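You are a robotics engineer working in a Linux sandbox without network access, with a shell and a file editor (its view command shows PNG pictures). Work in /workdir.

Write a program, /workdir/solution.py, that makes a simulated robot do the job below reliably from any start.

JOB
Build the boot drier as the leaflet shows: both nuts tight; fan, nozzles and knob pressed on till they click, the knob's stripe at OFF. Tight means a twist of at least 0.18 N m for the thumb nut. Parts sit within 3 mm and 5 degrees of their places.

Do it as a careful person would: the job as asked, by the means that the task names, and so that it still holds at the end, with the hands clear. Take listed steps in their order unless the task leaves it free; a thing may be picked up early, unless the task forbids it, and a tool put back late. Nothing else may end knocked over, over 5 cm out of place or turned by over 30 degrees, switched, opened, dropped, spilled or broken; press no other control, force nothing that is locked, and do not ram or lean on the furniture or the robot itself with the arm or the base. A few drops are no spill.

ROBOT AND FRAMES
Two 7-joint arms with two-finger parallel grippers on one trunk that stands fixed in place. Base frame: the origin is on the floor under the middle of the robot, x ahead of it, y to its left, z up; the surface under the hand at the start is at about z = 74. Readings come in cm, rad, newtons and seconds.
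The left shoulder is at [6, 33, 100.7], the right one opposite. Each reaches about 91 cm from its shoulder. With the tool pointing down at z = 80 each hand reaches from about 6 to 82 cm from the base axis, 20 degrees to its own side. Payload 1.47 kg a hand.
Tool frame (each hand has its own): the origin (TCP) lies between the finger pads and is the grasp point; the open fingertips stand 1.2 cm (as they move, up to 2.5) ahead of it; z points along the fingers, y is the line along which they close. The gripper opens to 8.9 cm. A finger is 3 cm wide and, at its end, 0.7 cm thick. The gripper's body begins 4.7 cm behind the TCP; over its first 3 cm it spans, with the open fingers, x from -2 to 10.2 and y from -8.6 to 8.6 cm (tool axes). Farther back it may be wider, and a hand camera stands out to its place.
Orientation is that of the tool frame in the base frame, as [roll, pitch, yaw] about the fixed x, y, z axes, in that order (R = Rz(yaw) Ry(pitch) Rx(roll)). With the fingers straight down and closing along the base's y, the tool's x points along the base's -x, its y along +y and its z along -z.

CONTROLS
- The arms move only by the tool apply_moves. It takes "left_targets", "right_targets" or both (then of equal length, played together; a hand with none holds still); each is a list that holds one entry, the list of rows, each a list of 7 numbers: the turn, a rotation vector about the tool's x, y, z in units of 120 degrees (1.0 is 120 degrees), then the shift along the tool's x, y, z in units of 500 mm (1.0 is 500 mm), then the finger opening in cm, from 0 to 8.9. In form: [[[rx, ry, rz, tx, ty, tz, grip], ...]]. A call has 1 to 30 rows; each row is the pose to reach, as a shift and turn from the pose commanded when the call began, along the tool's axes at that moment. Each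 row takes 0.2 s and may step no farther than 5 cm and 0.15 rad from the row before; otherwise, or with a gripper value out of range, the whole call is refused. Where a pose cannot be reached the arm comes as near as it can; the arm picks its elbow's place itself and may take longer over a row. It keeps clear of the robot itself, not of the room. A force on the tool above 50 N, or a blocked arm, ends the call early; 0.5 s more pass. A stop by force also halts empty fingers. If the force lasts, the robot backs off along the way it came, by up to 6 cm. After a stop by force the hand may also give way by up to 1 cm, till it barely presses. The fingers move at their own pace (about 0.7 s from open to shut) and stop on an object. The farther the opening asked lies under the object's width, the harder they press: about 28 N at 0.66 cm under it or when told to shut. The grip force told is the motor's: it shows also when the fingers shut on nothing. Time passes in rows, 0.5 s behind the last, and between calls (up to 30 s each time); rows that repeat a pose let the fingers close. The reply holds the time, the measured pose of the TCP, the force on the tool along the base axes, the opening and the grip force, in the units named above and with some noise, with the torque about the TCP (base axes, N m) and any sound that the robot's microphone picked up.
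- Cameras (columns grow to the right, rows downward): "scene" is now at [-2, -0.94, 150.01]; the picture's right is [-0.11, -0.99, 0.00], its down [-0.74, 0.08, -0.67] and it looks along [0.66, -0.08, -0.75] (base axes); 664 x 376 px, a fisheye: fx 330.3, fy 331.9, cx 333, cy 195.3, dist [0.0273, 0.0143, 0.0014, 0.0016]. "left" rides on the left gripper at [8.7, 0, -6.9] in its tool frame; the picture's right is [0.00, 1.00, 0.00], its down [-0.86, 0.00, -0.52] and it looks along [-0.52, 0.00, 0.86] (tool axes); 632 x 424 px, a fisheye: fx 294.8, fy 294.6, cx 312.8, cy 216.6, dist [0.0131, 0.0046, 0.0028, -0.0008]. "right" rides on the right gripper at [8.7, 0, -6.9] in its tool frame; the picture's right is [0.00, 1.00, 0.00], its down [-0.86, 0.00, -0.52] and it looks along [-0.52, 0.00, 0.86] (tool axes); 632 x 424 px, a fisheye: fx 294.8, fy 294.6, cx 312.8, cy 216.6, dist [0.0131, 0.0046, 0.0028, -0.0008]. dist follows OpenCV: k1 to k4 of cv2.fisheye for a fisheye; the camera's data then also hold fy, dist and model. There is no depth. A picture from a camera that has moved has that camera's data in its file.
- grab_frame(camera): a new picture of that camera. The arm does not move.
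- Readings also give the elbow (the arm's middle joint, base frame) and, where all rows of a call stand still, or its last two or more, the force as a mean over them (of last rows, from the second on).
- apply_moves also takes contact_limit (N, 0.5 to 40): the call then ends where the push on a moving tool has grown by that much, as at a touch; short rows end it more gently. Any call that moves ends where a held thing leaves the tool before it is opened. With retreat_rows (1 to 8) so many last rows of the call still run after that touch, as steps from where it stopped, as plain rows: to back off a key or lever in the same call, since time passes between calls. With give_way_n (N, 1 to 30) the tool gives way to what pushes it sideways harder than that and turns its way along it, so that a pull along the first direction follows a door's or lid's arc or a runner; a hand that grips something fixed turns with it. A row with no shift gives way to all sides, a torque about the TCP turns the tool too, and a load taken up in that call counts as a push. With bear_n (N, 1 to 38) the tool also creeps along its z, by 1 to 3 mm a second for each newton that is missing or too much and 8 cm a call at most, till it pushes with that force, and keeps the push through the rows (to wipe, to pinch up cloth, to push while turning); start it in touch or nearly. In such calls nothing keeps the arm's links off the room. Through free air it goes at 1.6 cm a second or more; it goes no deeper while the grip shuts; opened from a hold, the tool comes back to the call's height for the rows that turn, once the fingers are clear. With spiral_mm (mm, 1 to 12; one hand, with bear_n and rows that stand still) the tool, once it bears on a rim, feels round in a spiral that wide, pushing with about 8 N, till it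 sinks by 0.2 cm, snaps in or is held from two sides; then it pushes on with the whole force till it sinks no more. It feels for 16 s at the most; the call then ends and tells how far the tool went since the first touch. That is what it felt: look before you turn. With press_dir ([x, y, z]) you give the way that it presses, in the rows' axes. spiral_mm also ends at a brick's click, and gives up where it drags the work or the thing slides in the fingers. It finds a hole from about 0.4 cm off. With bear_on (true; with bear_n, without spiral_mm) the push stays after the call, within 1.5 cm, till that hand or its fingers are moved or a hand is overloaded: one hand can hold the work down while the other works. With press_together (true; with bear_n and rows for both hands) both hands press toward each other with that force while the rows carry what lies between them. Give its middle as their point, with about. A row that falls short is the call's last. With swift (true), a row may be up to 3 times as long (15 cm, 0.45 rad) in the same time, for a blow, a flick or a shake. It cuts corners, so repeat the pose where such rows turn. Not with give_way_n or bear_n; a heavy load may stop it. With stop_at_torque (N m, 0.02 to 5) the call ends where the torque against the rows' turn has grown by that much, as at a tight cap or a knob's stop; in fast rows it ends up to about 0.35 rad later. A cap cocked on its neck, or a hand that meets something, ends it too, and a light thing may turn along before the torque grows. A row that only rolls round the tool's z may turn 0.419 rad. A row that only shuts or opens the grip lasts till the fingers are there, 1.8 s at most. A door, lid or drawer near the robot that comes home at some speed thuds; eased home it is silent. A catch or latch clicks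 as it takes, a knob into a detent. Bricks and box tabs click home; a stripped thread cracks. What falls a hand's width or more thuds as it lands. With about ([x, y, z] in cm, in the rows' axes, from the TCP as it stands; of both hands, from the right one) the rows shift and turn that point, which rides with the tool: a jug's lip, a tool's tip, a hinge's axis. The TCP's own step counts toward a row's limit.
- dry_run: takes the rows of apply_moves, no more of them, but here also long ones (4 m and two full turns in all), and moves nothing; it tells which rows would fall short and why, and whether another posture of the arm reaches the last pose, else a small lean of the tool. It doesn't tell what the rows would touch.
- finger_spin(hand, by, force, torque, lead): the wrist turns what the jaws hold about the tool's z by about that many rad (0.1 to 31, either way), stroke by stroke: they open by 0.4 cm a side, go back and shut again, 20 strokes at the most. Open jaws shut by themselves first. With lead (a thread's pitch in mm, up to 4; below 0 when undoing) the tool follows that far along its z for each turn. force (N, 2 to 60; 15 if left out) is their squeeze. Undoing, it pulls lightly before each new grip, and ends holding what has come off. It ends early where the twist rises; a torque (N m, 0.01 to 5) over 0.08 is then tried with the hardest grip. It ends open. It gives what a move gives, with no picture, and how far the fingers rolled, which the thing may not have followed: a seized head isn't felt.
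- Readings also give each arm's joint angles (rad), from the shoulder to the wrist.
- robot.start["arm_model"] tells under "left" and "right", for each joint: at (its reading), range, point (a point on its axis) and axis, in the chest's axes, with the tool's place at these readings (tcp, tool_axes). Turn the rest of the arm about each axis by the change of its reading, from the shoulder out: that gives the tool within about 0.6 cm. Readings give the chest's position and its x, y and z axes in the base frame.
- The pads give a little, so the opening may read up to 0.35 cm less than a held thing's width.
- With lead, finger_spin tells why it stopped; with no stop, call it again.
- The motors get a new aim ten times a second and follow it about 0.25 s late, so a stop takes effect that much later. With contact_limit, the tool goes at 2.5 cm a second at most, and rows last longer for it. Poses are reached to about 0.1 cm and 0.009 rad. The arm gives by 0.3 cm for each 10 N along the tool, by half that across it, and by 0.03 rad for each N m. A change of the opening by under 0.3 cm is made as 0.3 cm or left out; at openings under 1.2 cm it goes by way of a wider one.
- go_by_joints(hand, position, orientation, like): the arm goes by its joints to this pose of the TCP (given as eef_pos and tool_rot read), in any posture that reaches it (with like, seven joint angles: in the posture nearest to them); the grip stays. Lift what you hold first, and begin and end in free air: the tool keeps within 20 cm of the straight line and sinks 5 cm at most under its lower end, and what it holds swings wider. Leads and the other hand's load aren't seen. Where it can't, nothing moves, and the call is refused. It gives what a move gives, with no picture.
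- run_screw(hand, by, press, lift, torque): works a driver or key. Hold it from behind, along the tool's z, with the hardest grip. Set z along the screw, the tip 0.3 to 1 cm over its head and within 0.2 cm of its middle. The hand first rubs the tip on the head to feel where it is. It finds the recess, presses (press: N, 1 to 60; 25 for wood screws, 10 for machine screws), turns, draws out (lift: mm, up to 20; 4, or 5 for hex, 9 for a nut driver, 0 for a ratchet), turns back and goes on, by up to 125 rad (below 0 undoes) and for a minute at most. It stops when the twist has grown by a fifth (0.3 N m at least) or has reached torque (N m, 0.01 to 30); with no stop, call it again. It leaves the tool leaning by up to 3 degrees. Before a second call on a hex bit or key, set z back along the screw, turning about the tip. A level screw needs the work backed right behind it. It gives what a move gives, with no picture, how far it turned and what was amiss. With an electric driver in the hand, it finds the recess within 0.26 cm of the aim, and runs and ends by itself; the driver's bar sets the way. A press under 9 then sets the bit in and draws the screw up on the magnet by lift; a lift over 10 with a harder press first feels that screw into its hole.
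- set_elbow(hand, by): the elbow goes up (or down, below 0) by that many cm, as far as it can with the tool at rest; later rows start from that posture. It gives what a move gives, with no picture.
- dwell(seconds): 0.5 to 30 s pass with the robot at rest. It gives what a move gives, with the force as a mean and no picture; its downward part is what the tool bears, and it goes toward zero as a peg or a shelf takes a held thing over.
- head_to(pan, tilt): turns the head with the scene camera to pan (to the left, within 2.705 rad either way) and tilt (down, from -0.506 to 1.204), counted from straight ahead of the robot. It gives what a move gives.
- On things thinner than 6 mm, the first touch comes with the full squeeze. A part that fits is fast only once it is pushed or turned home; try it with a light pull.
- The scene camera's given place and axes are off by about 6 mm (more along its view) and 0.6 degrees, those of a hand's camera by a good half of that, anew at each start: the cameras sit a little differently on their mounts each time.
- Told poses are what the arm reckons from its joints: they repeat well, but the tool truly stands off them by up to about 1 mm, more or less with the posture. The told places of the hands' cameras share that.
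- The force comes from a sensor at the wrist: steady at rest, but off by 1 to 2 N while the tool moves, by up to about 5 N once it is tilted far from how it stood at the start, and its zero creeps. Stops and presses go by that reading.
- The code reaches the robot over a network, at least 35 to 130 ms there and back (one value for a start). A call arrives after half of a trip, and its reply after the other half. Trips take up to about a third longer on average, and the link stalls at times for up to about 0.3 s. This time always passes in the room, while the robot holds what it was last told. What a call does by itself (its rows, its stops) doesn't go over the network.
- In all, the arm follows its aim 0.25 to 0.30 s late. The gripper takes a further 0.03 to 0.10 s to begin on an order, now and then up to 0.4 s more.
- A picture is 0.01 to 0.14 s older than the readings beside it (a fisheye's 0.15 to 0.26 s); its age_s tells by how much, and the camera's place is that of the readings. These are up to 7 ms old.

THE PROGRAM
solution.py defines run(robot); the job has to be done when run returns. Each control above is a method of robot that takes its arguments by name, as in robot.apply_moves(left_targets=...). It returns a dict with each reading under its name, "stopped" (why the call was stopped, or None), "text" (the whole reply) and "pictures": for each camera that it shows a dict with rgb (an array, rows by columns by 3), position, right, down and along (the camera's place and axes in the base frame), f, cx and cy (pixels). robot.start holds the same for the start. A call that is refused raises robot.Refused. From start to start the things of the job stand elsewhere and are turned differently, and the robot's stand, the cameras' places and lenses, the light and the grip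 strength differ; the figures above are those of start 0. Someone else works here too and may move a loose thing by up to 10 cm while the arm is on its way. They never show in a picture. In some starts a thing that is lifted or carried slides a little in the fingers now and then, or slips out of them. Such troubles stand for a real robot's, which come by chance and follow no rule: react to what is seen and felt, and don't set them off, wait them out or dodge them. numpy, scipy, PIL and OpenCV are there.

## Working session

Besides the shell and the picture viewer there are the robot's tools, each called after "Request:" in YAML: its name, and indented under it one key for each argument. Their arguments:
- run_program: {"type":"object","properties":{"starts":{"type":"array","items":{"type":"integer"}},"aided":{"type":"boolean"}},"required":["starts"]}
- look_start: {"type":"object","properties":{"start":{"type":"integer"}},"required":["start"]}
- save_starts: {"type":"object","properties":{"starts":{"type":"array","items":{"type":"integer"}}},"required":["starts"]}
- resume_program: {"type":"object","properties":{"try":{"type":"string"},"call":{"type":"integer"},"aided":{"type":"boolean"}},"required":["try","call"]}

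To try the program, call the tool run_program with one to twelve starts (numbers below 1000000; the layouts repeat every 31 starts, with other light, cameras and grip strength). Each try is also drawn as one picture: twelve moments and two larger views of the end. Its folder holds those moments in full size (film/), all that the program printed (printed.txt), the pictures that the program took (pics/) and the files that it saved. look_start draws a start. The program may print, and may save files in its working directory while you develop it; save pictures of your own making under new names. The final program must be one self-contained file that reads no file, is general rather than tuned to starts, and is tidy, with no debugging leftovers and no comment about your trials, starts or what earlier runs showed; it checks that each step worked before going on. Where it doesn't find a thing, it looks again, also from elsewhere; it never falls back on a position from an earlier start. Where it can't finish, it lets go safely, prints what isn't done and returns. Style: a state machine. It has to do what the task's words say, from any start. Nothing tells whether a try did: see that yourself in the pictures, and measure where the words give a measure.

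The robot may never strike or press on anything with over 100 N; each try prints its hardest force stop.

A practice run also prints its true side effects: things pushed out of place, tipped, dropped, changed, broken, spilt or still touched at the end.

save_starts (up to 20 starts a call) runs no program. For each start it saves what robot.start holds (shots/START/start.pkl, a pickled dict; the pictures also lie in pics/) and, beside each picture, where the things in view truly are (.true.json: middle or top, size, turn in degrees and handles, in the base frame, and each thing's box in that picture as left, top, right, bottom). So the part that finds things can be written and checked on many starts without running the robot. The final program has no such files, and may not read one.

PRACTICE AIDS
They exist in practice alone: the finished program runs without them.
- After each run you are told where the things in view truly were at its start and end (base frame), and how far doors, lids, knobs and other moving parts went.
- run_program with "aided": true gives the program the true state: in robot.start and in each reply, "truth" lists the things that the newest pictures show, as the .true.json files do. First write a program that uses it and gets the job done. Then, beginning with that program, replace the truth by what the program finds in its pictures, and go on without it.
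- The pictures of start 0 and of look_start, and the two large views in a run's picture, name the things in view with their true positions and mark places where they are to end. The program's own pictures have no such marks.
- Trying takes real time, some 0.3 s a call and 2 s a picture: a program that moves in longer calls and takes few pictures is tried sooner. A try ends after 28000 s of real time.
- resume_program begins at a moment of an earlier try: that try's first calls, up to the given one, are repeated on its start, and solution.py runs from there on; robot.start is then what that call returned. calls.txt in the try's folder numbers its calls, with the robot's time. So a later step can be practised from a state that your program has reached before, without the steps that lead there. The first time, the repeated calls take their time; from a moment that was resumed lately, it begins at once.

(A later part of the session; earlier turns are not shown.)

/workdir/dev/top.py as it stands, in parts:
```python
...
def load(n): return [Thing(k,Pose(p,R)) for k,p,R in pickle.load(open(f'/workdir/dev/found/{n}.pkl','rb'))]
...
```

```bash
cd /workdir && cat src/55_holds.py src/60_site.py
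```

```text
# ---------------------------------------------------------------- ways to hold the parts

DOWN = turn([0, np.pi, 0])  # the tool's axes with the fingers straight down
PLAY = 1.2  # how much wider than a part the fingers open for it
NUT, NUT_GRIP = 2.54, 0.55 + tip_ahead(2.54)  # a nut's width, and the height of the TCP over a nut that is turned
BACK = 5.5  # how far the fingers stand back from a part before and after holding it


@functools.lru_cache(maxsize=None)
def gripper_balls(opening):
    """Balls (x, y, z, radius) that enclose fingers, body, camera and wrist with some margin."""
    finger = [(x, y, 0, 0.12) for x in np.linspace(-1.5, 1.5, 5) for y in (0, 0.76)]
    finger += [(x, 0.38 + 0.04 * k, -0.5 - 0.7 * k, 0.5 + 0.05 * k) for x in (-1.1, -0.4, 0.4, 1.1) for k in range(6)]
    finger += [(x, 0.8, z, 1.15) for x in (-0.7, 0.7) for z in (-5, -6.5)]
    finger += [(0, 1.9, -5.1, 1.3), (0, 1.9, -6.6, 1.3), (0, 3.4, -6.6, 1.5), (0, 3.4, -7.8, 1.5)]
    finger = np.add(finger, (0, opening / 2, tip_ahead(opening), 0))
    body = [(0, y, -7, 3.3) for y in (-3.2, 0, 3.2)] + [(0, y, z, 4.8) for y in (-2, 2) for z in (-11, -14)]
    body += [(-4.6, 0, -10, 2.8), (6.3, 0, -10, 2.4), (9, 0, -8, 2.8)] + [(0, 0, z, 5.3) for z in (-19, -24, -29)]
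    return np.vstack([finger, finger * (1, -1, 1, 1), body])


# The tool's pose in the part's frame, the part's width there and the opening of the fingers before and after.
Hold = collections.namedtuple("Hold", "cost tool width opening")


def pinches(cost, width, point, tilts, depth, frame=UPRIGHT):
    """Holds that close along the frame's y on a point that the tips pass by depth, tilted by so many degrees."""
    point = point * UP if np.isscalar(point) else point
    return [Hold(cost, Pose(point, frame @ turn([0, tilt, 0]) @ DOWN).backed(tip_ahead(width) - depth), width, width + PLAY)
            for tilt in np.radians(tilts)]


def plain_holds(kind):
    any_tilt, slight = range(-165, 181, 15), (0, -12, 12, -24, 24)
    across, lengthwise, both_ways = turn(np.pi / 2 * UP), np.roll(np.eye(3), 1, axis=0), turn(np.outer(circle(2), UP))
    if kind == "nozzle":
        return (pinches(0, 3.6, 2.8, any_tilt, 1.2) + pinches(0.4, 3.6, 2.8, any_tilt, 0.7)
                + pinches(0.6, 3.6, 2.8, (-135, -60, -45, 45, 60, 135), 0.25)
                + [hold for way, depth in itertools.product(both_ways, (1.1, 0.6))
                   for hold in pinches(2 - depth, 4.8, 2.4, [0], depth, lengthwise @ way)])
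    if kind in LENGTH:
        return (pinches(0, 2.78, LENGTH[kind] - 3, any_tilt, 1.5) + pinches(0.6, 2.78, LENGTH[kind] - 3, any_tilt, 0.4)
                + pinches(0.6, 2.78, LENGTH[kind] / 2 + 0.5, any_tilt, 0.8))
    if kind == "fan":
        return pinches(0, 1.78, 2.7, [0], 0.7) + pinches(0.6, 1.78, 3, slight[1:], 0.35) + pinches(3, 7.3, 1.2, any_tilt, 0.6)
    if kind == "nut":
        return pinches(0, NUT, 1.0, any_tilt, 0.45) + pinches(1.5, NUT, 1.0, any_tilt, 0.2)
    if kind == "knob":
        return [hold for way in turn(np.outer(circle(18), UP)) for hold in pinches(0, 2.68, 1.3, any_tilt, 0.4, way)]
    if kind == "filter":
        faces = [pinches(abs(y) / 3, 1.4, (0, y, 3.5), range(-60, 61, 15), 0.7, across) for y in (0, -3.5, 3.5)]
        edges = [pinches(2 - 2 * bite + abs(tilt), 4.45, (0, y, 2.225), [np.degrees(tilt)],
                         (bite - 1.5 * abs(np.sin(tilt))) / np.cos(tilt), lengthwise)
                 for y, bite, tilt in itertools.product((-4.5, 4.5), (0.45, 0.2), np.radians(range(-45, 46, 15)))]
        return sum(faces + edges, [])
    if kind == "base":
        return [hold for side, way in itertools.product((-1, 1), both_ways) for hold in
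                pinches(0, 0.4, (0, 7.3 * side, 4.9), slight, 0.6, way)
                + pinches(0.5, 0.4, (11.3 * side, -4, 4.9), slight, 0.6, across @ way)]
    handle = 1.6 + RIM * (kind in BASES)
    return [hold for way in both_ways for hold in pinches(0, 1.3, handle, [0], 0.8, way)
            + pinches(0.5, 1.3, handle, slight[1:], 0.35, way) + pinches(1.5, 4.2, handle, slight, 0.35, across @ way)]


@functools.lru_cache(maxsize=None)
def holds_of(kind, cramped=False):
    """The ways to hold a part; for a cramped place also those at the pads' sides and with the fingers barely open."""
    offsets = (0, -0.6, 0.6, -1.1, 1.1)[:5 if cramped else 3 if kind in ("nut", "knob") else 1]
    holds = [Hold(cost + 2 * abs(offset) + 2 * less, tool @ Pose((offset, 0, 0)), width, opening - less)
             for cost, tool, width, opening in plain_holds(kind) for offset in offsets for less in (0, 0.6)[:1 + cramped]]
    return [hold for hold in holds if (SHAPES[kind].distance(hold.tool.out(gripper_balls(hold.opening)[:, :3]))
                                       > gripper_balls(hold.opening)[:, 3] - 0.1).all()]


def twins_of(kind):
    """The moves that leave a part as it was."""
    if kind == "filter":
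        return Pose(SHAPES[kind].middle, turn(np.pi * np.eye(4, 3, -1))) @ Pose(-SHAPES[kind].middle)
    return level(0 * UP, circle(1 if kind in (*BASES, "knob") else 2 if kind == "cover" else 24))
# ---------------------------------------------------------------- the job and how far it has come

# places: where the parts sit on the base; entry: how far a part goes in from where it meets what takes it;
# push: the force that seats it; clicks: whether it snaps home; rest: how far above its place it is let go.
Step = collections.namedtuple("Step", "places entry push clicks rest", defaults=(False, 0.0))
LEAFLET = {
    "fan": Step([(0, 0, 1.8)], 0.9, 25, True),
    "filter": Step([(x, 0, 0.9) for x in SLOTS], 4.7, 8),
    "cover": Step([(0, 0, RIM)], 2.0, 8),
    "nut": Step([(*at, DECK) for at in STUDS], 0.85, 6, rest=0.7),
    "knob": Step([(*TIMER, 3.95)], 1.1, 25, True),
    "long tube": Step([(*at, DECK) for at in BACK_SOCKETS], 2.5, 10),
    "short tube": Step([(*at, DECK) for at in FRONT_SOCKETS], 2.5, 10),
    "nozzle": Step([(*at, DECK + length - SPIGOT) for sockets, length in zip((BACK_SOCKETS, FRONT_SOCKETS), LENGTH.values())
                    for at in sockets], 1.3, 25, True),
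}


class Seat(Thing):
    """A part at its place in the drier; it rides with the base. A nut fills its seat before it is done."""

    def __init__(self, kind, base, place):
        self.kind, self.shape, self.base, self.place = kind, SHAPES[kind], base, Pose(place)
        self.filled = self.done = False

    @property
    def pose(self):
        return self.base.pose @ self.place


class Site:
    """What is known of the table: its top, the boards, the base with its seats, and the loose parts."""

    def __init__(self):
        self.ground, self.boards, self.loose = Ground(np.ones(Ground.CELLS.shape[:2], bool)), [], []
        self.base = Thing("base", Pose())
        self.seats = [Seat(kind, self.base, place) for kind, step in LEAFLET.items() for place in step.places]

    def drier(self):
        """The base and what shows of the parts in it."""
        hidden = ("fan", "filter", "cover") if self.base.kind == "covered base" else ()
        return [self.base] + [seat for seat in self.seats if seat.filled and seat.kind not in hidden]

    def things(self, *but):
        return [thing for thing in self.boards + self.drier() + self.loose if thing not in but]

    def next_seats(self):
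        """The seats that the leaflet's next step has still to fill."""
        left = [seat for seat in self.seats if not seat.done]
        return [seat for seat in left if seat.kind == left[0].kind]

    def fill(self, seat):
        seat.filled, seat.done = True, seat.kind != "nut"
        if seat.kind == "cover":
            self.base.kind, self.base.shape = "covered base", SHAPES["covered base"]

    def take_stock(self, views):
        """Finds the base, the boards and the loose parts anew; tells whether the base was found."""
        search = Search(views)
        found = search.find(self.base.kind, 1, self.base if self.boards else None) or search.find(self.base.kind, 1)
        if not found:
            return False
        self.base.pose, self.loose = found[0].pose, []
        for seat in self.drier()[1:]:
            search.accept(seat)
        for kind in [kind for kind in COLOURS if kind in LEAFLET]:
            wanted = sum(seat.kind == kind and not seat.filled for seat in self.seats)
            self.loose += search.find(kind, wanted) if wanted else []
            if kind == "cover":
                search.ignore_clutter()
                self.ground, self.boards = search.ground, search.find_boards()
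        return True

    def find_again(self, part, views):
        """Updates a loose part's pose from close views; tells whether they show it."""
        search = Search(views, self.ground)
        for other in self.things(part):
            search.accept(other)
        found = search.find(part.kind, 1, part)
        part.pose = found[0].pose if found else part.pose
        return bool(found)

    def gap(self, thing, others):
        return min([other.distance(thing.skin).min() for other in others], default=np.inf)

    def room(self, points, things):
        """How far points are from the table, from what is unknown on it and from the things; exact up to 9 cm."""
        room = points[..., 2] - self.ground.read(self.ground.height, points)
        for thing in things:
            skin = thing.skin
            near = ((points > skin.min(0) - 9) & (points < skin.max(0) + (9, 9, 7))).all(-1)
            room[near] = np.minimum(room[near], thing.distance(points[near]))
        return room

    def overhung(self, thing, but):
        """Whether a loose part lies in the way straight up from the thing."""
        path = thing.skin + np.multiply.outer((1.0, 3.0, 6.0), UP)[:, None]
        return any(other.distance(path).min() < -0.15 for other in self.loose if other is not but)

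    def spots(self, part, n):
        """The part at free and level places, n for each way of resting, each with what speaks against the place."""
        ground, shape, found = self.ground, part.shape, []
        others = [thing for thing in self.things(part) if thing not in self.boards]
        cells = ground.CELLS[(ground.inland > 4) & ground.bare]
        cells = cells[(cells[:, 0] < 68) & (np.abs(cells[:, 1]) < 56)]
        outline = shape.points[CHANCE.choice(len(shape.points), 80)] - shape.middle
        for rest, risk in zip(RESTS[part.kind], (0, 2, 3)):
            places = CHANCE.choice(cells, 600)
            places[self.room(places + 0.5 * UP, self.boards) < 0, 2] = LEVELS[1]
            poses = Pose(places - ((shape.points - shape.middle) @ rest[2]).min() * UP,
                         level(0 * UP, CHANCE.uniform(0, 7, 600)).R @ rest)
            foot = poses.out(outline + 1.2 * unit(outline))
            foot[..., 2] = places[:, 2:] + 0.3
            even = (np.abs(self.room(foot, self.boards) - 0.3) < 0.05) & (ground.read(ground.inland, foot) > 2)
            even = even.all(1) & (ground.read(ground.bare, foot).mean(1) > 0.8)
            room = np.min([other.distance(foot + 2 * UP).min(1) for other in others], 0)
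            against = risk + 6 * np.exp(-room / 3) + np.linalg.norm(places - (48, 0.7 * part.middle[1], TABLE), axis=1) / 25
            against[~even | (room < 2)] = np.inf
            for k in np.argsort(against + CHANCE.uniform(0, 0.5, 600))[:n]:
                drop = CHANCE.choice((0, 0.6)) * (shape.radius < 2.5)
                if against[k] < np.inf:
                    found.append((part.at((poses[k] @ Pose(-shape.middle)).shifted(drop * UP)), against[k] + 2 * drop))
        return found
```

```bash
cd /workdir && cat src/65_plan.py src/70_arm.py
```

```text
# ---------------------------------------------------------------- planning

CAMERA, SIGHT = np.array([8.7, 0, -6.9]), np.array([-0.517, 0, 0.856])  # a hand camera's place and line of sight
REGRASP = 5.0  # the cost of one more move of a part
MARGIN = 2.0  # the room that a move by joints leaves all round

# The arm takes the part, seen as its twin at start, by the hold and brings it to the goal, which may be a seat.
Move = collections.namedtuple("Move", "arm part start goal seat hold")


def leaning_tool(yaw, pitch):
    """Tool axes with the camera on the side that yaw points to and the fingers swung toward it by pitch."""
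    return level(0 * UP, yaw + np.pi).R @ DOWN @ turn([0, pitch, 0])


class Stand:
    """A part at a pose, with the cost and the best twin pose of each hold there for each arm."""

    def __init__(self, planner, part, thing, holds, against=0.0, seat=None):
        self.part, self.against, self.seat = part, against, seat
        pose, twins = thing.pose, twins_of(part.kind)
        if len(twins) > 4 and abs(pose.z[2]) < 0.99:
            pose = pose @ level(0 * UP, np.arctan2(pose.R[2, 1], pose.R[2, 0]))
        self.poses, things, costs = pose @ twins, planner.site.things(part), []
        for k in range(0, len(holds), 1500 // len(twins)):
            some = holds[k:k + 1500 // len(twins)]
            tools = (self.poses[None] @ joined([hold.tool for hold in some])[:, None]).flat()
            balls = np.repeat([gripper_balls(hold.opening) for hold in some], len(twins), 0)
            costs.append(planner.rate(tools, balls, things, BACK, 7).reshape(len(HANDS), -1, len(twins)))
        costs = np.concatenate(costs, 1) + (np.inf if planner.site.overhung(thing, part) else 0)
        self.twin, self.cost = costs.argmin(2).ravel(), (costs.min(2) + [hold.cost / 2 for hold in holds]).ravel()


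class Planner:
    """Chooses holds, moves, places to look from and ways through the air that the arms can reach and that hit nothing."""

    def __init__(self, arms, site):
        self.arms, self.site, self.shunned = arms, site, []

    def room(self, tools, balls, things):
        return self.site.room(tools.out(balls[..., :3]), things) - balls[..., 3]

    def limb_room(self, arm, postures, things):
        """The room of forearm and hand, also from the trunk and from the side where the other arm rests."""
        tcp, _, joints, _ = arm.kinematics.forward(postures)
        forearm = joints[:, 3:4] + np.array([[0.4], [0.7], [1.0]]) * (joints[:, 5:6] - joints[:, 3:4])
        limb = np.concatenate([forearm, tcp[:, None]], 1)
        own = np.minimum(np.hypot(limb[..., 0], limb[..., 1]) - 22, 26 + arm.side * limb[..., 1])
        return np.minimum(self.site.room(forearm, things).min(1) - 7, own.min(1))

    def rate(self, tools, balls, things, back=0.0, lift=0.0):
        """The cost of tool poses for each arm, with the way back and the way up from them; endless if out of the question."""
        tilt = angle_between(tools.z, -UP)
        cost = np.where(tilt < 1.7, tilt + tilt ** 2 + 2 * np.maximum(-tools.R[:, 2, 0], 0), np.inf)
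        for tool in self.shunned:
            cost += 4 * ((np.linalg.norm(tools.p - tool.p, axis=1) < 4) & ((tools.R * tool.R).sum((1, 2)) > 2.8))
        ways = [tools] + [tools.backed(back), tools.shifted(lift * UP)] * (back > 0)
        balls = np.broadcast_to(balls, (len(tools),) + balls.shape[-2:])
        for way, weight in zip(ways, (4, 1, 1)):
            some = cost < np.inf
            room = (self.room(way[some], balls[some], things) / (0.2 + 0.3 * balls[some, :, 3])).min(1, initial=9)
            cost[some] += np.where(room > 0, weight * np.exp(-np.abs(room)), np.inf)
        costs, some = np.tile(cost, (len(self.arms), 1)), cost < np.inf
        for arm, cost in zip(self.arms, costs) if some.any() else ():
            first, strain = arm.kinematics.solve(tools[some])[0], 0
            for way in ways:
                postures, reached = arm.kinematics.track(first, way[some], 7 * (way is not tools))
                room = self.limb_room(arm, postures, things)
                here = arm.kinematics.strain(postures) + 3 * np.exp(-np.abs(room) / 3)
                strain = np.maximum(strain, np.where(reached & (room > 0), here, np.inf))
            cost[some] += strain
        return costs

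    def first_move(self, holds, starts, spots, goals):
        """The cost of the best chain of up to three moves from a start by way of spots to a goal, and its first move."""
        ends = spots + goals
        table, against = np.array([end.cost for end in ends]), np.array([end.against for end in ends])
        onward = np.where(np.arange(len(ends)) < len(spots), np.inf, against)
        for _ in range(2):
            further = np.min(table + onward[:, None], 0)
            onward[:len(spots)] = (REGRASP + against + np.min(table + further, 1))[:len(spots)]
        total = np.array([start.cost for start in starts])[:, None] + table + onward[:, None]
        s, e, k = np.unravel_index(total.argmin(), total.shape)
        start, end, (hand, hold) = starts[s], ends[e], divmod(k, len(holds))
        move = Move(self.arms[hand], start.part, start.poses[start.twin[k]], end.poses[end.twin[k]], end.seat, holds[hold])
        return total.min(), move if total.min() < np.inf else None

    def spots(self, part, holds, n):
        return [Stand(self, part, thing, holds, against) for thing, against in self.site.spots(part, n)]

    def build_in(self, parts, seats):
        """The next move that brings one of the parts to one of the seats, if need be by way of the table."""
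        holds, above = holds_of(parts[0].kind), LEAFLET[parts[0].kind].rest * UP
        starts = [Stand(self, part, part, holds) for part in parts]
        nearest = min(parts, key=lambda part: self.site.gap(part, seats))
        goals = [Stand(self, nearest, seat.at(seat.pose.shifted(above)), holds, seat=seat) for seat in seats]
        cost, move = self.first_move(holds, starts, [], goals)
        easiest, spots = min(starts, key=lambda start: start.cost.min()), []
        for n, good_enough in ((5, 11), (12, 30)):
            if cost > good_enough and easiest.cost.min() < np.inf and min(goal.cost.min() for goal in goals) < np.inf:
                spots += self.spots(easiest.part, holds, n)
                cost, move = min((cost, move), self.first_move(holds, [easiest], spots, goals), key=lambda m: m[0])
        return move

    def set_aside(self, part):
        """A move that takes the part to a free place, upright if it can be."""
        holds = holds_of(part.kind, cramped=True)
        cost = Stand(self, part, part, holds).cost.reshape(len(HANDS), -1).min(0)
        holds = [holds[k] for k in np.argsort(cost)[:80] if cost[k] < np.inf]
        spots = holds and self.spots(part, holds, 6)
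        return self.first_move(holds, [Stand(self, part, part, holds)], [], spots)[1] if spots else None

    def put_down(self, move, load):
        """The move changed so that it ends on the table, for the part as it now lies in the hand."""
        holds = [move.hold._replace(tool=load.pose.inverse())]
        spots, hand = self.spots(move.part, holds, 25), self.arms.index(move.arm)
        best = min(spots, key=lambda spot: spot.cost[hand] + spot.against, default=None)
        goal = best.poses[best.twin[hand]] if best and best.cost[hand] < np.inf else move.start
        return move._replace(goal=goal, seat=None)

    def spin(self, nut, things):
        """The cost, arm and tool pose for running down a nut: from straight above and with room all round."""
        tools = level(nut.p + NUT_GRIP * UP, circle(12)) @ Pose(R=DOWN)
        costs = self.rate(tools, gripper_balls(NUT + PLAY), things, 3, 3)
        hand, k = np.unravel_index(costs.argmin(), costs.shape)
        free = self.room(tools, gripper_balls(NUT + PLAY), things).min() > -0.3
        return costs.min() if free else np.inf, self.arms[hand], tools[k]

    def nuts_cost(self, base):
        return max(self.spin(base @ Pose((*at, DECK + LEAFLET["nut"].rest)), [])[0] for at in STUDS)

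    def slide(self):
        """The shortest slide of the base that brings both studs within easy reach, if they aren't."""
        base, holds, options = self.site.base, holds_of(self.site.base.kind), []
        if self.nuts_cost(base.pose) < 3:
            return None
        others = self.site.things(*self.site.drier())
        for way, length in itertools.product(np.radians(np.arange(135, 226, 15)), (2, 3, 4, 4.6, 6, 8)):
            there = base.at(base.pose.shifted(length * np.array([np.cos(way), np.sin(way), 0])))
            if self.site.room(there.skin + 0.7 * UP, others).min() > 0.5:
                options.append((self.nuts_cost(there.pose) + length / 3 + 3 * (length > 5), there))
        cost, there = min(options, key=lambda option: option[0], default=(np.inf, None))
        if cost < self.nuts_cost(base.pose):
            return self.first_move(holds, [Stand(self, base, base, holds)], [], [Stand(self, base, there, holds)])[1]
        return None

    def lookouts(self, arm, turn_number):
        """Tool poses from which the arm's camera sees its half of the table; others on each of three turns."""
        shift, pitch = (((0, 0), 0.44), ((-7, 9), 0.44), ((-2, -2), 0.2))[turn_number % 3]
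        eyes = np.add([(45, 3), (68, 3), (70, 24), (45, 24), (68, 46), (45, 46)], shift)
        R = leaning_tool(0.6 * arm.side * np.arctan2(eyes[:, 1] - 33, eyes[:, 0] - 6), pitch)
        tools = Pose(np.c_[eyes * (1, arm.side), np.full(len(eyes), TABLE + 43)] - R @ CAMERA, R)
        return tools[arm.kinematics.solve(tools)[1]]

    def viewpoints(self, thing):
        """An arm, and two tool poses from which its camera sees the thing close up from different sides."""
        others, near = self.site.things(thing), 19 + 0.8 * thing.shape.radius
        R = np.concatenate([leaning_tool(circle(12), pitch) for pitch in (-0.2, 0.15, 0.5)] * 2)
        distance = np.repeat([near, near + 9], len(R) // 2)
        eyes = thing.middle - distance[:, None] * (R @ SIGHT)
        tools, points = Pose(eyes - R @ CAMERA, R), CHANCE.choice(thing.skin, 30)
        hidden = [np.any([other.hides(points + 0.3 * UP, eye) for other in others], 0).mean() for eye in eyes]
        costs = self.rate(tools, gripper_balls(WIDE), self.site.things(), 2, 2) + 8 * np.array(hidden) + distance / 8
        costs += [[0.5 * arm.resting] for arm in self.arms]
        apart = angle_between((R @ SIGHT)[:, None], R @ SIGHT)
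        twist = np.linalg.norm(R[:, None] - R, axis=(2, 3))
        pairs = costs[:, :, None] + costs[:, None] + 8 * np.maximum(0.9 - apart, 0) + 0.4 * twist
        hand, first, second = np.unravel_index(pairs.argmin(), pairs.shape)
        return self.arms[hand], tools[[first, second]]

    def exits(self, arm, tool, posture, balls, things):
        """Poses in free air that straight moves lead to from a tool pose, each with its distance and its posture."""
        inward, lengths, found = unit((arm.kinematics.points[0] - tool.p) * (1 - UP)), np.r_[0:9:2, 11:30:4], []
        for way in (UP, UP + 0.7 * inward):
            steps = tool.shifted(np.outer(lengths, way))
            postures, reached = arm.kinematics.track(np.tile(posture, (len(steps), 1)), steps, 15)
            room = np.minimum(self.room(steps, balls, things).min(1), self.limb_room(arm, postures, things) + 2 * MARGIN)
            easy = reached & (arm.kinematics.strain(postures) < np.inf) & (room > min(room[0], 0) - 0.2)
            passable = np.logical_and.accumulate(easy | (lengths == 0))
            found += [(lengths[k] * np.linalg.norm(way), steps[k], postures[k])
                      for k in np.flatnonzero(passable & (room > MARGIN)) if k or way is UP]
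        return found

    def stops(self, arm, first, last, balls, things):
        """The postures at which a move by joints pauses so as to keep near to straight lines; None if it isn't free."""
        n = 12 * (1 + int(np.max(np.abs(last - first) * (70, 70, 50, 50, 30, 30, 14)) / 30))
        postures = np.linspace(first, last, n + 1)
        tools = Pose(*arm.kinematics.forward(postures)[:2])
        if self.limb_room(arm, postures, things).min() < -3 or self.room(tools, balls, things).min() < MARGIN - 0.5:
            return None
        for pieces in (1, 2, 3, 4):
            marks = np.arange(0, n + 1, n // pieces)
            chords = np.transpose([np.interp(np.arange(n + 1), marks, column) for column in tools.p[marks].T])
            if np.linalg.norm(tools.p - chords, axis=1).max() < 15 and (tools.p - chords)[:, 2].min() > -4:
                break
        return [(tools[k], postures[k]) for k in marks[1:-1]]

    def way(self, arm, goal):
        """The shortest free way to a tool pose: a pose to move straight to, then poses and postures to go to by joints."""
        balls, things = gripper_balls(round(arm.opening, 1)), self.site.things(arm.part)
        if arm.load:
            skin = arm.load.pose.out(CHANCE.choice(arm.load.shape.points, 120))
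            balls = np.vstack([balls, np.c_[skin, np.full(len(skin), 0.3)]])
        starts = self.exits(arm, arm.pose, arm.joints, balls, things)
        ends = self.exits(arm, goal, arm.kinematics.solve(goal.flat())[0][0], balls, things)
        pairs = sorted(itertools.product(starts, ends), key=lambda pair: pair[0][0] + 1.5 * pair[1][0])
        for (_, leave, first), (_, enter, last) in pairs:
            stops = self.stops(arm, first, last, balls, things)
            if stops is not None:
                return leave, stops + [(enter, last)]
        rest = arm.kinematics.solve(arm.rest.flat())[0][0]
        for (_, leave, first), (_, enter, last) in pairs[::-10]:
            there, on = self.stops(arm, first, rest, balls, things), self.stops(arm, rest, last, balls, things)
            if there is not None and on is not None:
                return leave, there + [(arm.rest, rest)] + on + [(enter, last)]
        self.shunned.append(goal)
        raise Snag(f"the {arm.hand} arm finds no free way")
class Snag(Exception):
    """Something didn't go as planned."""


class Arm:
    """One arm with its gripper and its camera."""

    def __init__(self, robot, hand):
        self.robot, self.hand, self.side, self.reply = robot, hand, 1 if hand == "left" else -1, robot.start
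        self.kinematics = Kinematics(self.reply["arm_model"][hand], self.reply["chest position"], self.reply["chest axes"])
        self.rest, self.resting = Pose((38, 46 * self.side, TABLE + 36), leaning_tool(0, 0)), False
        self.aim, self.grip, self.camera = self.pose, WIDE, None
        self.part = self.load = None  # the part in the hand, and the same in the tool's frame

    @property
    def pose(self):
        return Pose(self.reply[self.hand + "_eef_pos"],
                    Rotation.from_euler("xyz", self.reply[self.hand + "_tool_rot"]).as_matrix())

    @property
    def joints(self):
        return np.array(self.reply[self.hand + "_joint angles"])

    @property
    def opening(self):
        return self.reply[self.hand + "_gripper_width"]

    def play(self, rows, goal, **options):
        """Runs rows of turns and shifts that end at the goal; tells whether nothing stopped them."""
        rows = np.c_[np.divide(rows, [2 * np.pi / 3] * 3 + [50] * 3), np.full(len(rows), self.grip)]
        self.reply = self.robot.apply_moves(**{self.hand + "_targets": [rows.tolist()]}, **options)
        self.aim = self.pose if self.reply["stopped"] or goal is None else goal
        return not self.reply["stopped"]

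    def try_move(self, goal, step=3.0, **options):
        way = self.aim.inverse() @ goal
        spin = turn_vector(way.R)
        n = min(28, 1 + int(max(np.linalg.norm(way.p) / step, np.linalg.norm(spin) / 0.13)))
        return self.play(np.outer(np.r_[1:n + 1, n] / n, np.r_[spin, way.p]), goal, **options)

    def move(self, goal, step=3.0, **options):
        """Moves the tool straight to the goal."""
        self.try_move(goal, step, **options)
        self.check_arrival(goal)

    def jump(self, goal, posture):
        """Goes to the goal by the joints."""
        angles = Rotation.from_matrix(goal.R.copy()).as_euler("xyz")
        self.reply = self.robot.go_by_joints(hand=self.hand, position=goal.p.tolist(), orientation=angles.tolist(),
                                             like=posture.tolist())
        self.aim, self.resting = self.pose if self.reply["stopped"] else goal, False
        self.check_arrival(goal)

    def check_arrival(self, goal):
        if self.reply["stopped"]:
            raise Snag(f"the {self.hand} arm stopped: {self.reply['stopped']}")
        if np.linalg.norm(self.pose.p - goal.p) > 0.5 or np.linalg.norm(self.pose.R - goal.R) > 0.06:
            raise Snag(f"the {self.hand} arm fell short")

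        if opening != self.grip:
            self.grip = opening
            self.play(np.zeros((1, 6)), self.aim)

    def press(self, force):
        """Feels round for the way in and pushes straight down; tells whether there was a click."""
        self.play(np.zeros((2, 6)), None, bear_n=force, spiral_mm=3.5, press_dir=(-self.aim.R[2]).tolist())
        return self.clicked()

    def clicked(self):
        return any(sound in str(self.reply.get("heard")) for sound in ("snap", "click"))

    def spin(self, angle, torque):
        """Runs a nut down by about that angle; tells whether the twist reached the torque."""
        self.reply = self.robot.finger_spin(hand=self.hand, by=angle, force=15, torque=torque, lead=1.0)
        self.aim, self.grip = self.pose, self.opening
        return "torque asked" in str(self.reply["stopped"])

    def shot(self):
        return self.robot.grab_frame(camera=self.hand)["pictures"][self.hand], self.pose, self.opening

    def look(self):
        return View(*self.shot(), *self.camera)
```

```bash
cd /workdir && cat src/80_job.py; cat dev/plan.py; cat dev/lib.py
```

```text
# ---------------------------------------------------------------- the state machine

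TIGHT = 0.25  # the twist that the nuts get, in N m
CLOSE = (6, 4, 3, 2, 1.5, 1, 0.7)  # the widths for fitting a thing in a close view
MOST_STATES, MOST_SURVEYS, MOST_SNAGS = 600, 12, 20


class Job:
    """Each state is a method that returns the next state."""

    def __init__(self, robot):
        self.arms, self.site = [Arm(robot, hand) for hand in HANDS], Site()
        self.planner = Planner(self.arms, self.site)
        self.arm, self.move, self.part, self.goal = self.arms[0], None, None, None
        self.inspected, self.in_the_way, self.blamed = set(), [], set()
        self.stale, self.slid, self.clicked = True, False, False
        self.surveys = self.snags = self.tries = 0

    # ------------------------------------------------------------ deciding and looking

    def choose(self):
        """Goes on with the leaflet's next step, or with what has to come before it."""
        site, seats = self.site, self.site.next_seats()
        if not seats or self.surveys > MOST_SURVEYS or self.snags > MOST_SNAGS:
            return self.finish
        parts = self.in_the_way[:1] or [part for part in site.loose if part.kind == seats[0].kind]
        if self.stale or not (parts or any(seat.filled for seat in seats)):
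            return self.survey
        if not self.in_the_way and not self.slid and any(seat.kind == "nut" and not seat.done for seat in site.seats):
            self.slid, self.move = True, self.planner.slide()
            return self.pick if self.move else self.choose
        if not self.in_the_way and any(seat.filled for seat in seats):
            return self.tighten
        self.part = next((part for part in parts if part not in self.inspected), None)
        if self.part:
            return self.inspect
        if self.in_the_way:
            self.move = self.planner.set_aside(self.in_the_way.pop(0))
            return self.pick if self.move else self.choose
        self.move = self.planner.build_in(parts, seats)
        return self.pick if self.move else self.blame(parts + seats)

    def survey(self):
        """Looks over the table with both hand cameras, from other places each time, and takes stock."""
        site, views = self.site, []
        for arm in self.arms:
            arm.set_grip(WIDE)
            shots = []
            for tool in self.planner.lookouts(arm, self.surveys):
                self.travel(arm, tool)
                shots.append(arm.shot())
            arm.camera = arm.camera or calibrate(shots)
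            views += [View(*shot, *arm.camera) for shot in shots]
        self.surveys += 1
        self.stale, self.slid = not site.take_stock(views), False
        kind = site.next_seats()[0].kind
        self.in_the_way = [part for part in site.loose if part.kind != kind and site.gap(part, site.drier()) < 1.5]
        return self.choose

    def inspect(self):
        """Looks closely at a part from two sides to see exactly where and how it lies."""
        arm, tools = self.planner.viewpoints(self.part)
        arm.set_grip(WIDE)
        views, before = [], self.part.middle
        for tool in tools:
            self.travel(arm, tool)
            views.append(arm.look())
        self.stale = not self.site.find_again(self.part, views)
        if np.linalg.norm(self.part.middle - before) < 3:
            self.inspected.add(self.part)
        return self.choose

    # ------------------------------------------------------------ moving a part

    def pick(self):
        """Checks from right above that the part is still there, takes it and lifts it."""
        arm, part, hold = self.move.arm, self.move.part, self.move.hold.tool
        arm.set_grip(self.move.hold.opening)
        self.travel(arm, (self.move.start @ hold).backed(BACK))
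        seen = part.at(self.move.start)
        if not self.confirm(arm.look(), seen, self.site.things(part)):
            self.inspected.discard(part)
            self.stale = part is self.site.base
            return self.choose
        arm.move(seen.pose @ hold, contact_limit=6)
        arm.set_grip(0)
        if not self.holding():
            raise Snag(f"the fingers missed the {part.kind}")
        arm.part, arm.load, self.tries = part, part.at(arm.pose.inverse() @ seen.pose), 0
        if part is self.site.base:
            arm.move(arm.aim.shifted(self.move.goal.p - self.move.start.p), 0.6, contact_limit=20)
            return self.release
        arm.move(arm.aim.shifted(3 * UP), 1.0, contact_limit=15)
        return self.carry

    def carry(self):
        """Brings the part to just above where it goes, lining it up by what the camera sees of both."""
        arm, seat, self.goal = self.arm, self.move.seat, self.move.goal
        entry, place = LEAFLET[seat.kind].entry if seat else 0.8, self.site.base.pose.inverse() @ self.goal
        self.travel(arm, self.tool_at(entry + 2.5))
        for gap in (entry + 0.8, entry + 0.2) if seat else (entry,):
            if not self.holding():
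                raise Snag(f"the {arm.part.kind} slipped out")
            view = arm.look()
            held = self.refit_load(view)
            if seat:
                self.goal = self.refit_seat(view, held, place)
            arm.move(self.tool_at(gap), contact_limit=6)
        return self.insert if seat else self.set_down

    def insert(self):
        """Lowers the part till it touches, and feels and presses it home where it doesn't go in by itself."""
        arm, step = self.arm, LEAFLET[self.move.seat.kind]
        arm.try_move(self.tool_at(-0.25), 0.15, contact_limit=3)
        self.clicked, progress = arm.clicked(), np.inf
        while self.holding() and progress > 0.3 and not self.clicked and (step.clicks or self.height() > 0.3):
            before = self.height()
            self.clicked = arm.press(step.push)
            progress = before - self.height()
        if self.clicked or self.height() < 0.3:
            return self.release
        self.tries += 1
        arm.move(self.tool_at(step.entry + 2.5), 1.0, contact_limit=15)
        if self.tries > 2:
            raise Snag(f"the {arm.part.kind} doesn't go in")
        self.move = self.move._replace(goal=self.goal)
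        return self.carry

    def set_down(self):
        self.arm.try_move(self.tool_at(-0.15), 0.15, contact_limit=3)
        return self.release

    def release(self):
        arm, part = self.arm, self.arm.part
        part.pose, arm.part, arm.load = arm.pose @ arm.load.pose, None, None
        self.inspected.discard(part)
        arm.set_grip(self.move.hold.opening)
        arm.move(arm.aim.backed(BACK), 1.5)
        return self.verify if self.move.seat else self.choose

    def verify(self):
        """Sees whether the part sits in its place; one that doesn't is a loose part again."""
        seat = self.move.seat
        height = self.seen_height(seat, self.move.part)
        if self.clicked or height < LEAFLET[seat.kind].rest + 0.3:
            self.site.loose.remove(self.move.part)
            self.site.fill(seat)
        return self.choose

    def tighten(self):
        """Runs down the nut that was put on its stud, till it is tight."""
        seat = next(seat for seat in self.site.next_seats() if seat.filled)
        cost, arm, tool = self.planner.spin(seat.pose.shifted(LEAFLET["nut"].rest * UP), self.site.things(seat))
        if cost == np.inf:
            return self.blame([seat])
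        arm.set_grip(NUT + PLAY)
        self.travel(arm, tool.backed(3))
        height = self.seen_height(seat)
        if height > 1.1:
            seat.filled = False
            raise Snag("the nut isn't on its stud")
        arm.move(Pose(seat.pose.p + (height + NUT_GRIP) * UP, tool.R), contact_limit=5)
        for _ in range(3):
            tight = arm.spin(20, TIGHT)
            if arm.reply["stopped"]:
                break
        arm.move(arm.aim.backed(4), 1.5)
        seat.done = tight and self.seen_height(seat) < 0.3
        self.snags += not seat.done
        return self.choose

    # ------------------------------------------------------------ when it goes wrong, and the end

    def recover(self):
        """Gets the hand clear, puts down what it holds and has the table looked over again."""
        arm, self.stale = self.arm, True
        self.snags += 1
        self.planner.shunned.append(arm.aim)
        if self.snags > MOST_SNAGS:
            return self.finish
        if arm.load and self.holding() and arm.part is not self.site.base:
            arm.try_move(arm.pose.shifted(2 * UP), 1.0, contact_limit=15)
            self.move = self.planner.put_down(self.move, arm.load)
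            return self.carry
        self.let_go(arm)
        return self.choose

    def finish(self):
        """Lets go of what is held, rests both arms and tells what isn't done."""
        self.snags = MOST_SNAGS + 1
        if self.arm.load:
            self.arm.try_move(self.arm.pose.shifted(-30 * UP), contact_limit=3)
            self.let_go(self.arm)
        left = collections.Counter(seat.kind for seat in self.site.seats if not seat.done)
        print("Not done: " + ", ".join(f"{n} x {kind}" for kind, n in left.items()) if left else "The boot drier is built.")
        self.rest_arms()

    # ------------------------------------------------------------ what the states share

    def blame(self, wanted):
        """Has a loose part set aside where things can't be got at: one of these themselves, then the nearest."""
        gaps = {part: self.site.gap(part, wanted) for part in self.site.loose if part not in self.blamed}
        nearest = min(gaps, key=gaps.get, default=None)
        if nearest is None or gaps[nearest] > 8:
            raise Snag(f"there is no way to build in the {wanted[0].kind}")
        self.blamed.add(nearest)
        self.in_the_way.append(nearest)
        return self.choose

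    def rest_arms(self, but=None):
        for arm in self.arms:
            if arm is not but and not arm.resting:
                self.go(arm, arm.rest)
                arm.resting = True

    def travel(self, arm, goal):
        self.rest_arms(arm)
        self.go(arm, goal)

    def go(self, arm, goal):
        """Takes the shortest free way to the goal."""
        self.arm, arm.resting = arm, False
        leave, stops = self.planner.way(arm, goal)
        if np.linalg.norm(leave.p - arm.pose.p) > 0.5:
            arm.move(leave)
        for pose, posture in stops:
            arm.jump(pose, posture)
        if np.linalg.norm(goal.p - arm.aim.p) > 0.5:
            arm.move(goal, contact_limit=8)

    def let_go(self, arm):
        arm.part = arm.load = None
        arm.set_grip(min(arm.opening + PLAY, WIDE) if arm.grip == 0 else arm.grip)
        arm.try_move(arm.pose.backed(3), 1.0, contact_limit=10)

    def holding(self):
        return abs(self.arm.opening - self.move.hold.width) < min(0.45, 0.6 * self.move.hold.width)

    def tool_at(self, gap):
        """The tool pose that has the held part so high above its goal."""
        return self.goal.shifted(gap * UP) @ self.arm.load.pose.inverse()

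    def height(self):
        return (self.arm.pose @ self.arm.load.pose).p[2] - self.goal.p[2]

    def confirm(self, view, thing, others):
        """Refines the pose of a thing at rest; tells whether the view shows it there."""
        seen = thing.at(thing.pose)
        tilt = 0.02 / thing.shape.radius
        support = fit([view], seen, [0.25, 0.25, 0.02, tilt, tilt, 8 * tilt], others, CLOSE)
        if support < 0.35 or np.linalg.norm(seen.middle - thing.middle) > 1:
            return False
        thing.pose = seen.pose
        return True

    def refit_base(self, view, others):
        settle(self.site.base)
        if not self.confirm(view, self.site.base, others):
            raise Snag("the base isn't where it was")

    def refit_load(self, view):
        """Finds how the part lies in the fingers, where it may have slid or swung; returns it as the view has it."""
        load, axes = self.arm.load, view.tool.R
        held = load.at(view.tool @ load.pose)
        support = fit([view], held, [0.08, 0.04, 0.08, 0.003, 0.01, 0.003], (), CLOSE[1:], axes) + 0.08
        for x, z, swing in CHANCE.normal(size=(8 if support > 0.6 else 40, 3)) * (0.6, 0.6, 0.15):
            pinch = Pose((0, 0, tip_ahead(self.move.hold.width) - 0.7))
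            slid = load.at(view.tool @ pinch @ Pose((x, 0, z), turn([0, swing, 0])) @ pinch.inverse() @ load.pose)
            support, held = max((support, held), (fit([view], slid, [0.5, 0.04, 0.5, 0.003, 0.2, 0.003], (), CLOSE, axes), slid),
                                key=lambda found: found[0])
        if held.kind == "knob":
            turn_to_stripe([view], held)
        load.pose = view.tool.inverse() @ held.pose
        return held

    def refit_seat(self, view, held, place):
        """The goal for the held part by what the view shows of the base and, for a nozzle, of its tube."""
        site, part = self.site, self.arm.part
        self.refit_base(view, [held] + site.things(site.base, part))
        goal = site.base.pose @ place
        if part.kind == "nozzle":
            tube = min([seat for seat in site.seats if seat.kind in LENGTH], key=lambda seat: seat.distance(goal.p))
            seen = tube.at(tube.pose)
            fit([view], seen, [0.15, 0.15, 0.01, 0.002, 0.002, 0.001], [held] + site.things(tube, part), CLOSE[1:])
            goal = goal.shifted(seen.pose.out(tube.pose.into(goal.p)) - goal.p)
        tool = goal @ self.arm.load.pose.inverse()
        balls = gripper_balls(self.move.hold.opening) - (0, 0, 0, 0.25)
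        if self.planner.room(tool, balls, site.things(part)).min() < 0:
            raise Snag(f"the {part.kind} has slid too far in the fingers")
        return goal

    def seen_height(self, seat, *but):
        """How high above its place a new picture shows the part of a seat; endless if it doesn't show it."""
        view, site = self.arm.look(), self.site
        self.refit_base(view, [seat] + site.things(site.base, *but))
        tries = [seat.at(seat.pose.shifted(height * UP)) for height in (0, 0.4, 0.8, 1.4)]
        supports = [fit([view], seen, [0.06, 0.06, 0.3, 0.003, 0.003, 0.003], site.things(seat, *but), CLOSE[2:]) for seen in tries]
        return tries[np.argmax(supports)].pose.p[2] - seat.pose.p[2] if max(supports) > 0.3 else np.inf


def run(robot):
    cv2.setNumThreads(1)
    job = Job(robot)
    state = job.choose
    for count in itertools.count():
        try:
            state = job.finish() if count > MOST_STATES else state()
        except (Snag, robot.Refused) as snag:
            print(f"Snag in {state.__name__}: {snag}")
            state = None if state == job.finish or count > MOST_STATES else job.recover
        if state is None:
            return
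"""ideal execution of the state machine on the found layouts"""
exec(open('/workdir/dev/lib.py').read())
START=pickle.load(open('/workdir/shots/0/start.pkl','rb'))
class Fake:
    start=START
    class Refused(Exception): pass
class IdealArm(Arm):
    def __init__(s,robot,hand):
        s._p=Pose(START[hand+'_eef_pos'],Rotation.from_euler('xyz',START[hand+'_tool_rot']).as_matrix()); s._q=np.array(START[hand+'_joint angles']); s._w=WIDE
        super().__init__(robot,hand); s.camera=1; s.reply={**START,'stopped':None}
    pose=property(lambda s:s._p); joints=property(lambda s:s._q); opening=property(lambda s:s._w)
    def try_move(s,goal,step=3,**o):
        q,ok=s.kinematics.track(s._q[None],goal.flat(),20); s._q=q[0]; s._p=s.aim=goal
        if not ok[0]: LOG.append('!short')
        return True
    def jump(s,goal,q): s._p=s.aim=goal; s._q=q; s.resting=False; HIGH.append(goal.p[2])
    def set_grip(s,w): s.grip=w; s._w=w or JOB.move.hold.width
    def press(s,f): return True
    def clicked(s): return True
    def spin(s,*a): s.reply['stopped']=None; return True
    def look(s): return None
Arm=IdealArm
class Ideal(Job):
    def survey(s):
        site=s.site; s.surveys+=1
        if s.surveys==1:
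            T=[Thing(k,Pose(p,R)) for k,p,R in pickle.load(open(f'/workdir/dev/found/{N}.pkl','rb'))]
            site.base.pose=T[0].pose; site.boards=[t for t in T if t.kind in BOARDS]; site.loose=[t for t in T[1:] if t.kind not in BOARDS]
            site.ground.__dict__.update(pickle.load(open(f'/workdir/dev/found/g{N}.pkl','rb')))
            TR=truths(N)
            for t in list(site.loose):
                _,c,y,tilt=min((x for x in TR if x[0]==t.kind),key=lambda x:np.linalg.norm(x[1]-t.middle)); mine=np.degrees(angle_between(t.pose.z,UP))
                if t.kind in('nut','knob') and tilt<3: t.pose=level(c,np.radians(y))@Pose(-t.shape.middle); settle(t)
                elif t.kind!='filter' and abs(180-mine-tilt)<abs(mine-tilt)-20: t.pose=flipped(t).pose; t.pose=t.pose.shifted(c-t.middle)
        else: s.snags+=8
        s.stale=s.slid=False; kind=site.next_seats()[0].kind
        s.in_the_way=[p for p in site.loose if p.kind!=kind and site.gap(p,site.drier())<1.5]
        return s.choose
    def confirm(s,*a): return True
    def refit_load(s,v): return None
    def refit_seat(s,v,h,place): return s.site.base.pose@place
    def seen_height(s,seat,*a): return 0.
    def set_down(s): s.arm.try_move(s.tool_at(0)); return s.release
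    def pick(s):
        m=s.move; a,b=[np.degrees(angle_between((p@m.hold.tool).z,-UP)) for p in(m.start,m.goal)]
        LOG.append(f"{m.part.kind[:3]}{m.arm.hand[0].upper()}{a:.0f}/{b:.0f}"+('' if m.seat else f">[{np.degrees(angle_between(m.goal.z,UP)):.0f} {m.goal.p[0]:.0f},{m.goal.p[1]:.0f}]")+f"c{COST[0]:.0f}"+('*' if m.hold.opening-m.hold.width<1 else '')+(f" by {np.linalg.norm(m.goal.p-m.start.p):.1f}" if m.part.kind in BASES else ''))
        return super().pick()
    def release(s):
        p=s.arm.part; r=super().release()
        if not s.move.seat and p.kind not in BASES:
            z=p.skin[:,2].min(); p.pose=p.pose.shifted(((TABLE if z<74.8 else 74.9)-z)*UP)
        return r
    def tighten(s):
        r=super().tighten(); LOG.append(f'T{s.arm.hand[0].upper()}{s.arm.joints[3]:.1f}'); return r
_bi=Planner.build_in
def bi(s,parts,seats):
    m=_bi(s,parts,seats)
    if m is None and os.environ.get('DBG')=='2':
        H=holds_of(parts[0].kind); n=len(H)
        for p in parts+seats:
            st=Stand(s,parts[0] if p in seats else p,p,H); ks=np.argsort(st.cost)[:5]
            _print('  ',type(p).__name__,p.middle,p.pose.z,'overhung',s.site.overhung(p,[p]),[(HANDS[k//n][0],int(k%n),round(float(H[k%n].width),1),round(np.degrees(angle_between(H[k%n].tool.z,-UP))),round(float(st.cost[k]),1)) for k in ks if st.cost[k]<99])
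            if st.cost.min()==np.inf:
                tools=(st.poses[None]@joined([h.tool for h in H])[:,None]).flat(); B=np.repeat([gripper_balls(h.opening) for h in H],len(st.poses),0); r=s.room(tools,B,s.site.things(p)); rr=np.where(tools.z[:,2]<.1,r.min(1),-9)
                for k in np.argsort(-rr)[:3]:
                    b=B[k,r[k].argmin()]; c=tools[k].out(b[:3]); _print('      best room %.2f'%rr[k],'z',tools[k].z,'x',tools[k].R[:,0],'w',H[k//len(st.poses)].width,'ball',b,min((round(float(t.distance(c)),2),t.kind) for t in s.site.things(p)),'ground',s.site.ground.read(s.site.ground.height,c))
        _print('   spots',[(t.middle.round(0).tolist(),round(float(a),1)) for t,a in s.site.spots(parts[0],2)]); s.site.loose=[]; JOB.snags=99
    return m
Planner.build_in=bi
COST=[0]; _fm=Planner.first_move
def fm(s,*a):
    r=_fm(s,*a); COST[0]=r[0]; return r
Planner.first_move=fm
Site.find_again=lambda s,p,v:True
_J=Job
def make(robot):
    global JOB; JOB=Ideal(robot); return JOB
for N in [int(a) for a in sys.argv[1:]] or SURVEYS:
    LOG=[];HIGH=[]; t0=time.time(); Job=make
    _print=print; print=lambda *a:LOG.append('«'+' '.join(map(str,a)).replace('The boot drier is built.','OK')+'»')
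    run(Fake); print=_print
    print(N,f'L{N%31} {time.time()-t0:.0f}s',' '.join(LOG),flush=True)
import os
os.environ["OMP_NUM_THREADS"]=os.environ["OPENBLAS_NUM_THREADS"]="1"
import pickle,glob,sys,time
for f in sorted(glob.glob('/workdir/src/*.py')): exec(compile(open(f).read(),f,'exec'))
np.set_printoptions(precision=2,suppress=True,linewidth=170)
SURVEYS={int(r.split('start')[1]):r for r in sorted(glob.glob('/workdir/runs/008_*')+glob.glob('/workdir/runs/011_*')+glob.glob('/workdir/runs/012_*'))}
NAMES={'boot drier base':'base','charcoal filter':'filter','drier cover':'cover','short air tube':'short tube','long air tube':'long tube','fan wheel':'fan','thumb nut':'nut','air nozzle':'nozzle','timer knob':'knob'}
def shot(f,h):
    d=pickle.load(open(f,'rb')); l=d['last']
    return d['pic'],Pose(l[h+'_eef_pos'],Rotation.from_euler('xyz',l[h+'_tool_rot']).as_matrix()),l[h+'_gripper_width']
def survey(n):
    V=[];cal={}
    for h in HANDS:
        S=[shot(f,h) for f in sorted(glob.glob(f'{SURVEYS[n]}/{h[0]}_*.pkl'))]; cal[h]=calibrate(S); V+=[View(*s,*cal[h]) for s in S]
    return V,cal
def truths(n): return [(NAMES[t['name']],np.array(t['centre']),t['yaw'],t['tilt']) for t in pickle.load(open(f'/workdir/shots/{n%31}/all.pkl','rb')) if t['name'] in NAMES]
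PAL=np.array([(80,130,170),(50,70,110),(0,128,255),(0,255,255),(200,180,0),(0,255,0),(255,255,255),(150,150,150),(50,50,50),(120,0,120)],np.uint8)
def overlay(v,things,zoom=2,box=None,gam=.75,at=None):
    im=(255*(v.rgb[...,::-1]/255.)**gam).astype(np.uint8); im=cv2.resize(im,None,fx=zoom,fy=zoom,interpolation=cv2.INTER_CUBIC)
    for th in things:
        W=th.pose.out(th.shape.edges(th.pose.into(v.camera.p))[0]); W=W[v.shows(W,[o for o in things if o is not th and 'board' not in o.kind])]
        for p in (v.pixels(W)+.5)*zoom-.5: cv2.circle(im,(int(p[0]*16),int(p[1]*16)),12,(255,0,255),-1,cv2.LINE_AA,4)
    if box:
        c=(v.pixels(things[0].middle if at is None else np.array(at,float))+.5)*zoom; im=cv2.getRectSubPix(im,box,(float(c[0]),float(c[1])))
    return im
```

```bash
cd /workdir && df -h . | tail -1; du -sh runs; ls runs | tail -5; d=$(ls -d runs/010*); ls $d $d/pics | head -60; head -20 $d/calls.txt; python3 - <<'E'
import pickle,glob
f=sorted(glob.glob('/workdir/runs/010*/v*.pkl'))[0]
d=pickle.load(open(f,'rb')); print(d.keys()); print(d['last'].keys()); print({k:v for k,v in d['pic'].items() if k!='rgb'})
E
grep -rh "heard" runs/*/printed.txt runs/*/calls.txt | head -5
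```

```text
/dev/vda        252G  2.3G   79G   3% /
817M	runs
012_start56
012_start57
012_start58
012_start59
012_start60
runs/010_start11:
calls.txt
film
film.png
pics
printed.txt
solution.py
v001.pkl
v002.pkl
v003.pkl
v004.pkl
v005.pkl
v006.pkl
v007.pkl
v008.pkl
v009.pkl
v010.pkl
v011.pkl
v012.pkl
v013.pkl
v014.pkl
v015.pkl
v016.pkl
v017.pkl
v018.pkl
v019.pkl
v020.pkl
v021.pkl

runs/010_start11/pics:
254_right.json
254_right.png
256_right.json
256_right.png
259_right.json
259_right.png
261_right.json
261_right.png
264_right.json
264_right.png
272_right.json
272_right.png
274_right.json
274_right.png
282_right.json
282_right.png
290_right.json
290_right.png
292_right.json
292_right.png
301_right.json
301_right.png
309_right.json
309_right.png
311_right.json
311_right.png
315_right.json
315_right.png
320_right.json
320_right.png
1 4.3 s go_by_joints
2 8.9 s go_by_joints
3 9.0 s grab_frame
4 11.4 s go_by_joints
5 11.5 s grab_frame
6 16.0 s go_by_joints
7 16.1 s grab_frame
8 18.9 s go_by_joints
9 20.4 s apply_moves
10 20.5 s grab_frame
11 21.7 s apply_moves
12 22.8 s apply_moves
13 23.8 s apply_moves
14 24.9 s apply_moves
15 25.9 s apply_moves
16 27.2 s apply_moves
17 28.6 s apply_moves
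18 30.7 s go_by_joints
19 32.3 s apply_moves
20 32.4 s grab_frame
dict_keys(['pic', 'truth', 'last', 'mount'])
dict_keys(['stopped', 'text', 'time', 'left_eef_pos', 'left_tool_rot', 'left_contact_force', 'left_mean force', 'left_moment', 'left_gripper_width', 'left_grasp_force', 'left_joint angles', 'left_elbow', 'right_eef_pos', 'right_tool_rot', 'right_contact_force', 'right_mean force', 'right_moment', 'right_gripper_width', 'right_grasp_force', 'right_joint angles', 'right_elbow', "right joints allow a turn about the tool's z of", 'the right tool went since the first touch', 'chest position', 'chest axes', 'head pan, tilt', 'heard', 'stopped in row 2 (right hand)', 'truth'])
{'position': array([52.83, -5.05, 88.18]), 'right': array([-0.0121, -0.9999,  0.0053]), 'down': array([-0.8448,  0.0131,  0.535 ]), 'along': array([-0.535 ,  0.002 , -0.8449]), 'f': 294.8, 'cx': 312.8, 'cy': 216.6, 'fy': 294.6, 'dist': array([ 0.0131,  0.0046,  0.0028, -0.0008]), 'model': 'fisheye', 'age_s': 0.205}
   spiral time 58.9|p [54.3, 2.06, 80.17]|F [-0.6, 0.0, 0.7]|mean force [-1.68, -0.44, 8.95]|M [0.07, -0.01, -0.01]|w 1.72|g 28.3|the left tool went since the first touch [-0.18, 0.05, -0.32]|heard snap|stopped in row 2 (left hand) it sank and bears again, or is held from two sides; the commanded pose is now the measured one stopped in row 2 (left hand): it sank and bears again, or is held from two sides; the commanded pose is now the measured one
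   spiral time 523.9|p [44.12, -5.0, 81.39]|F [0.7, -1.2, 1.9]|mean force [-0.55, -1.66, 8.23]|M [0.1, 0.01, -0.04]|w 2.79|g 27.6|the right tool went since the first touch [-0.16, -0.22, -0.85]|heard snap|stopped in row 2 (right hand) it sank and bears again, or is held from two sides; the commanded pose is now the measured one
   spiral time 609.5|p [50.43, -2.7, 93.18]|F [0.2, -0.5, 0.8]|mean force [-0.16, -1.0, 9.35]|M [-0.04, 0.11, 0.0]|w 3.59|g 27.5|the right tool went since the first touch [0.16, 0.05, -0.8]|heard snap|stopped in row 2 (right hand) it sank and bears again, or is held from two sides; the commanded pose is now the measured one
   spiral time 640.7|p [58.3, -3.96, 97.56]|F [-4.8, 2.5, 0.9]|mean force [-5.01, 2.35, 8.63]|M [-0.11, -0.21, -0.65]|w 3.49|g 27.6|the right tool went since the first touch [0.14, -0.07, -0.86]|heard snap|stopped in row 2 (right hand) it sank and bears again, or is held from two sides; the commanded pose is now the measured one
```

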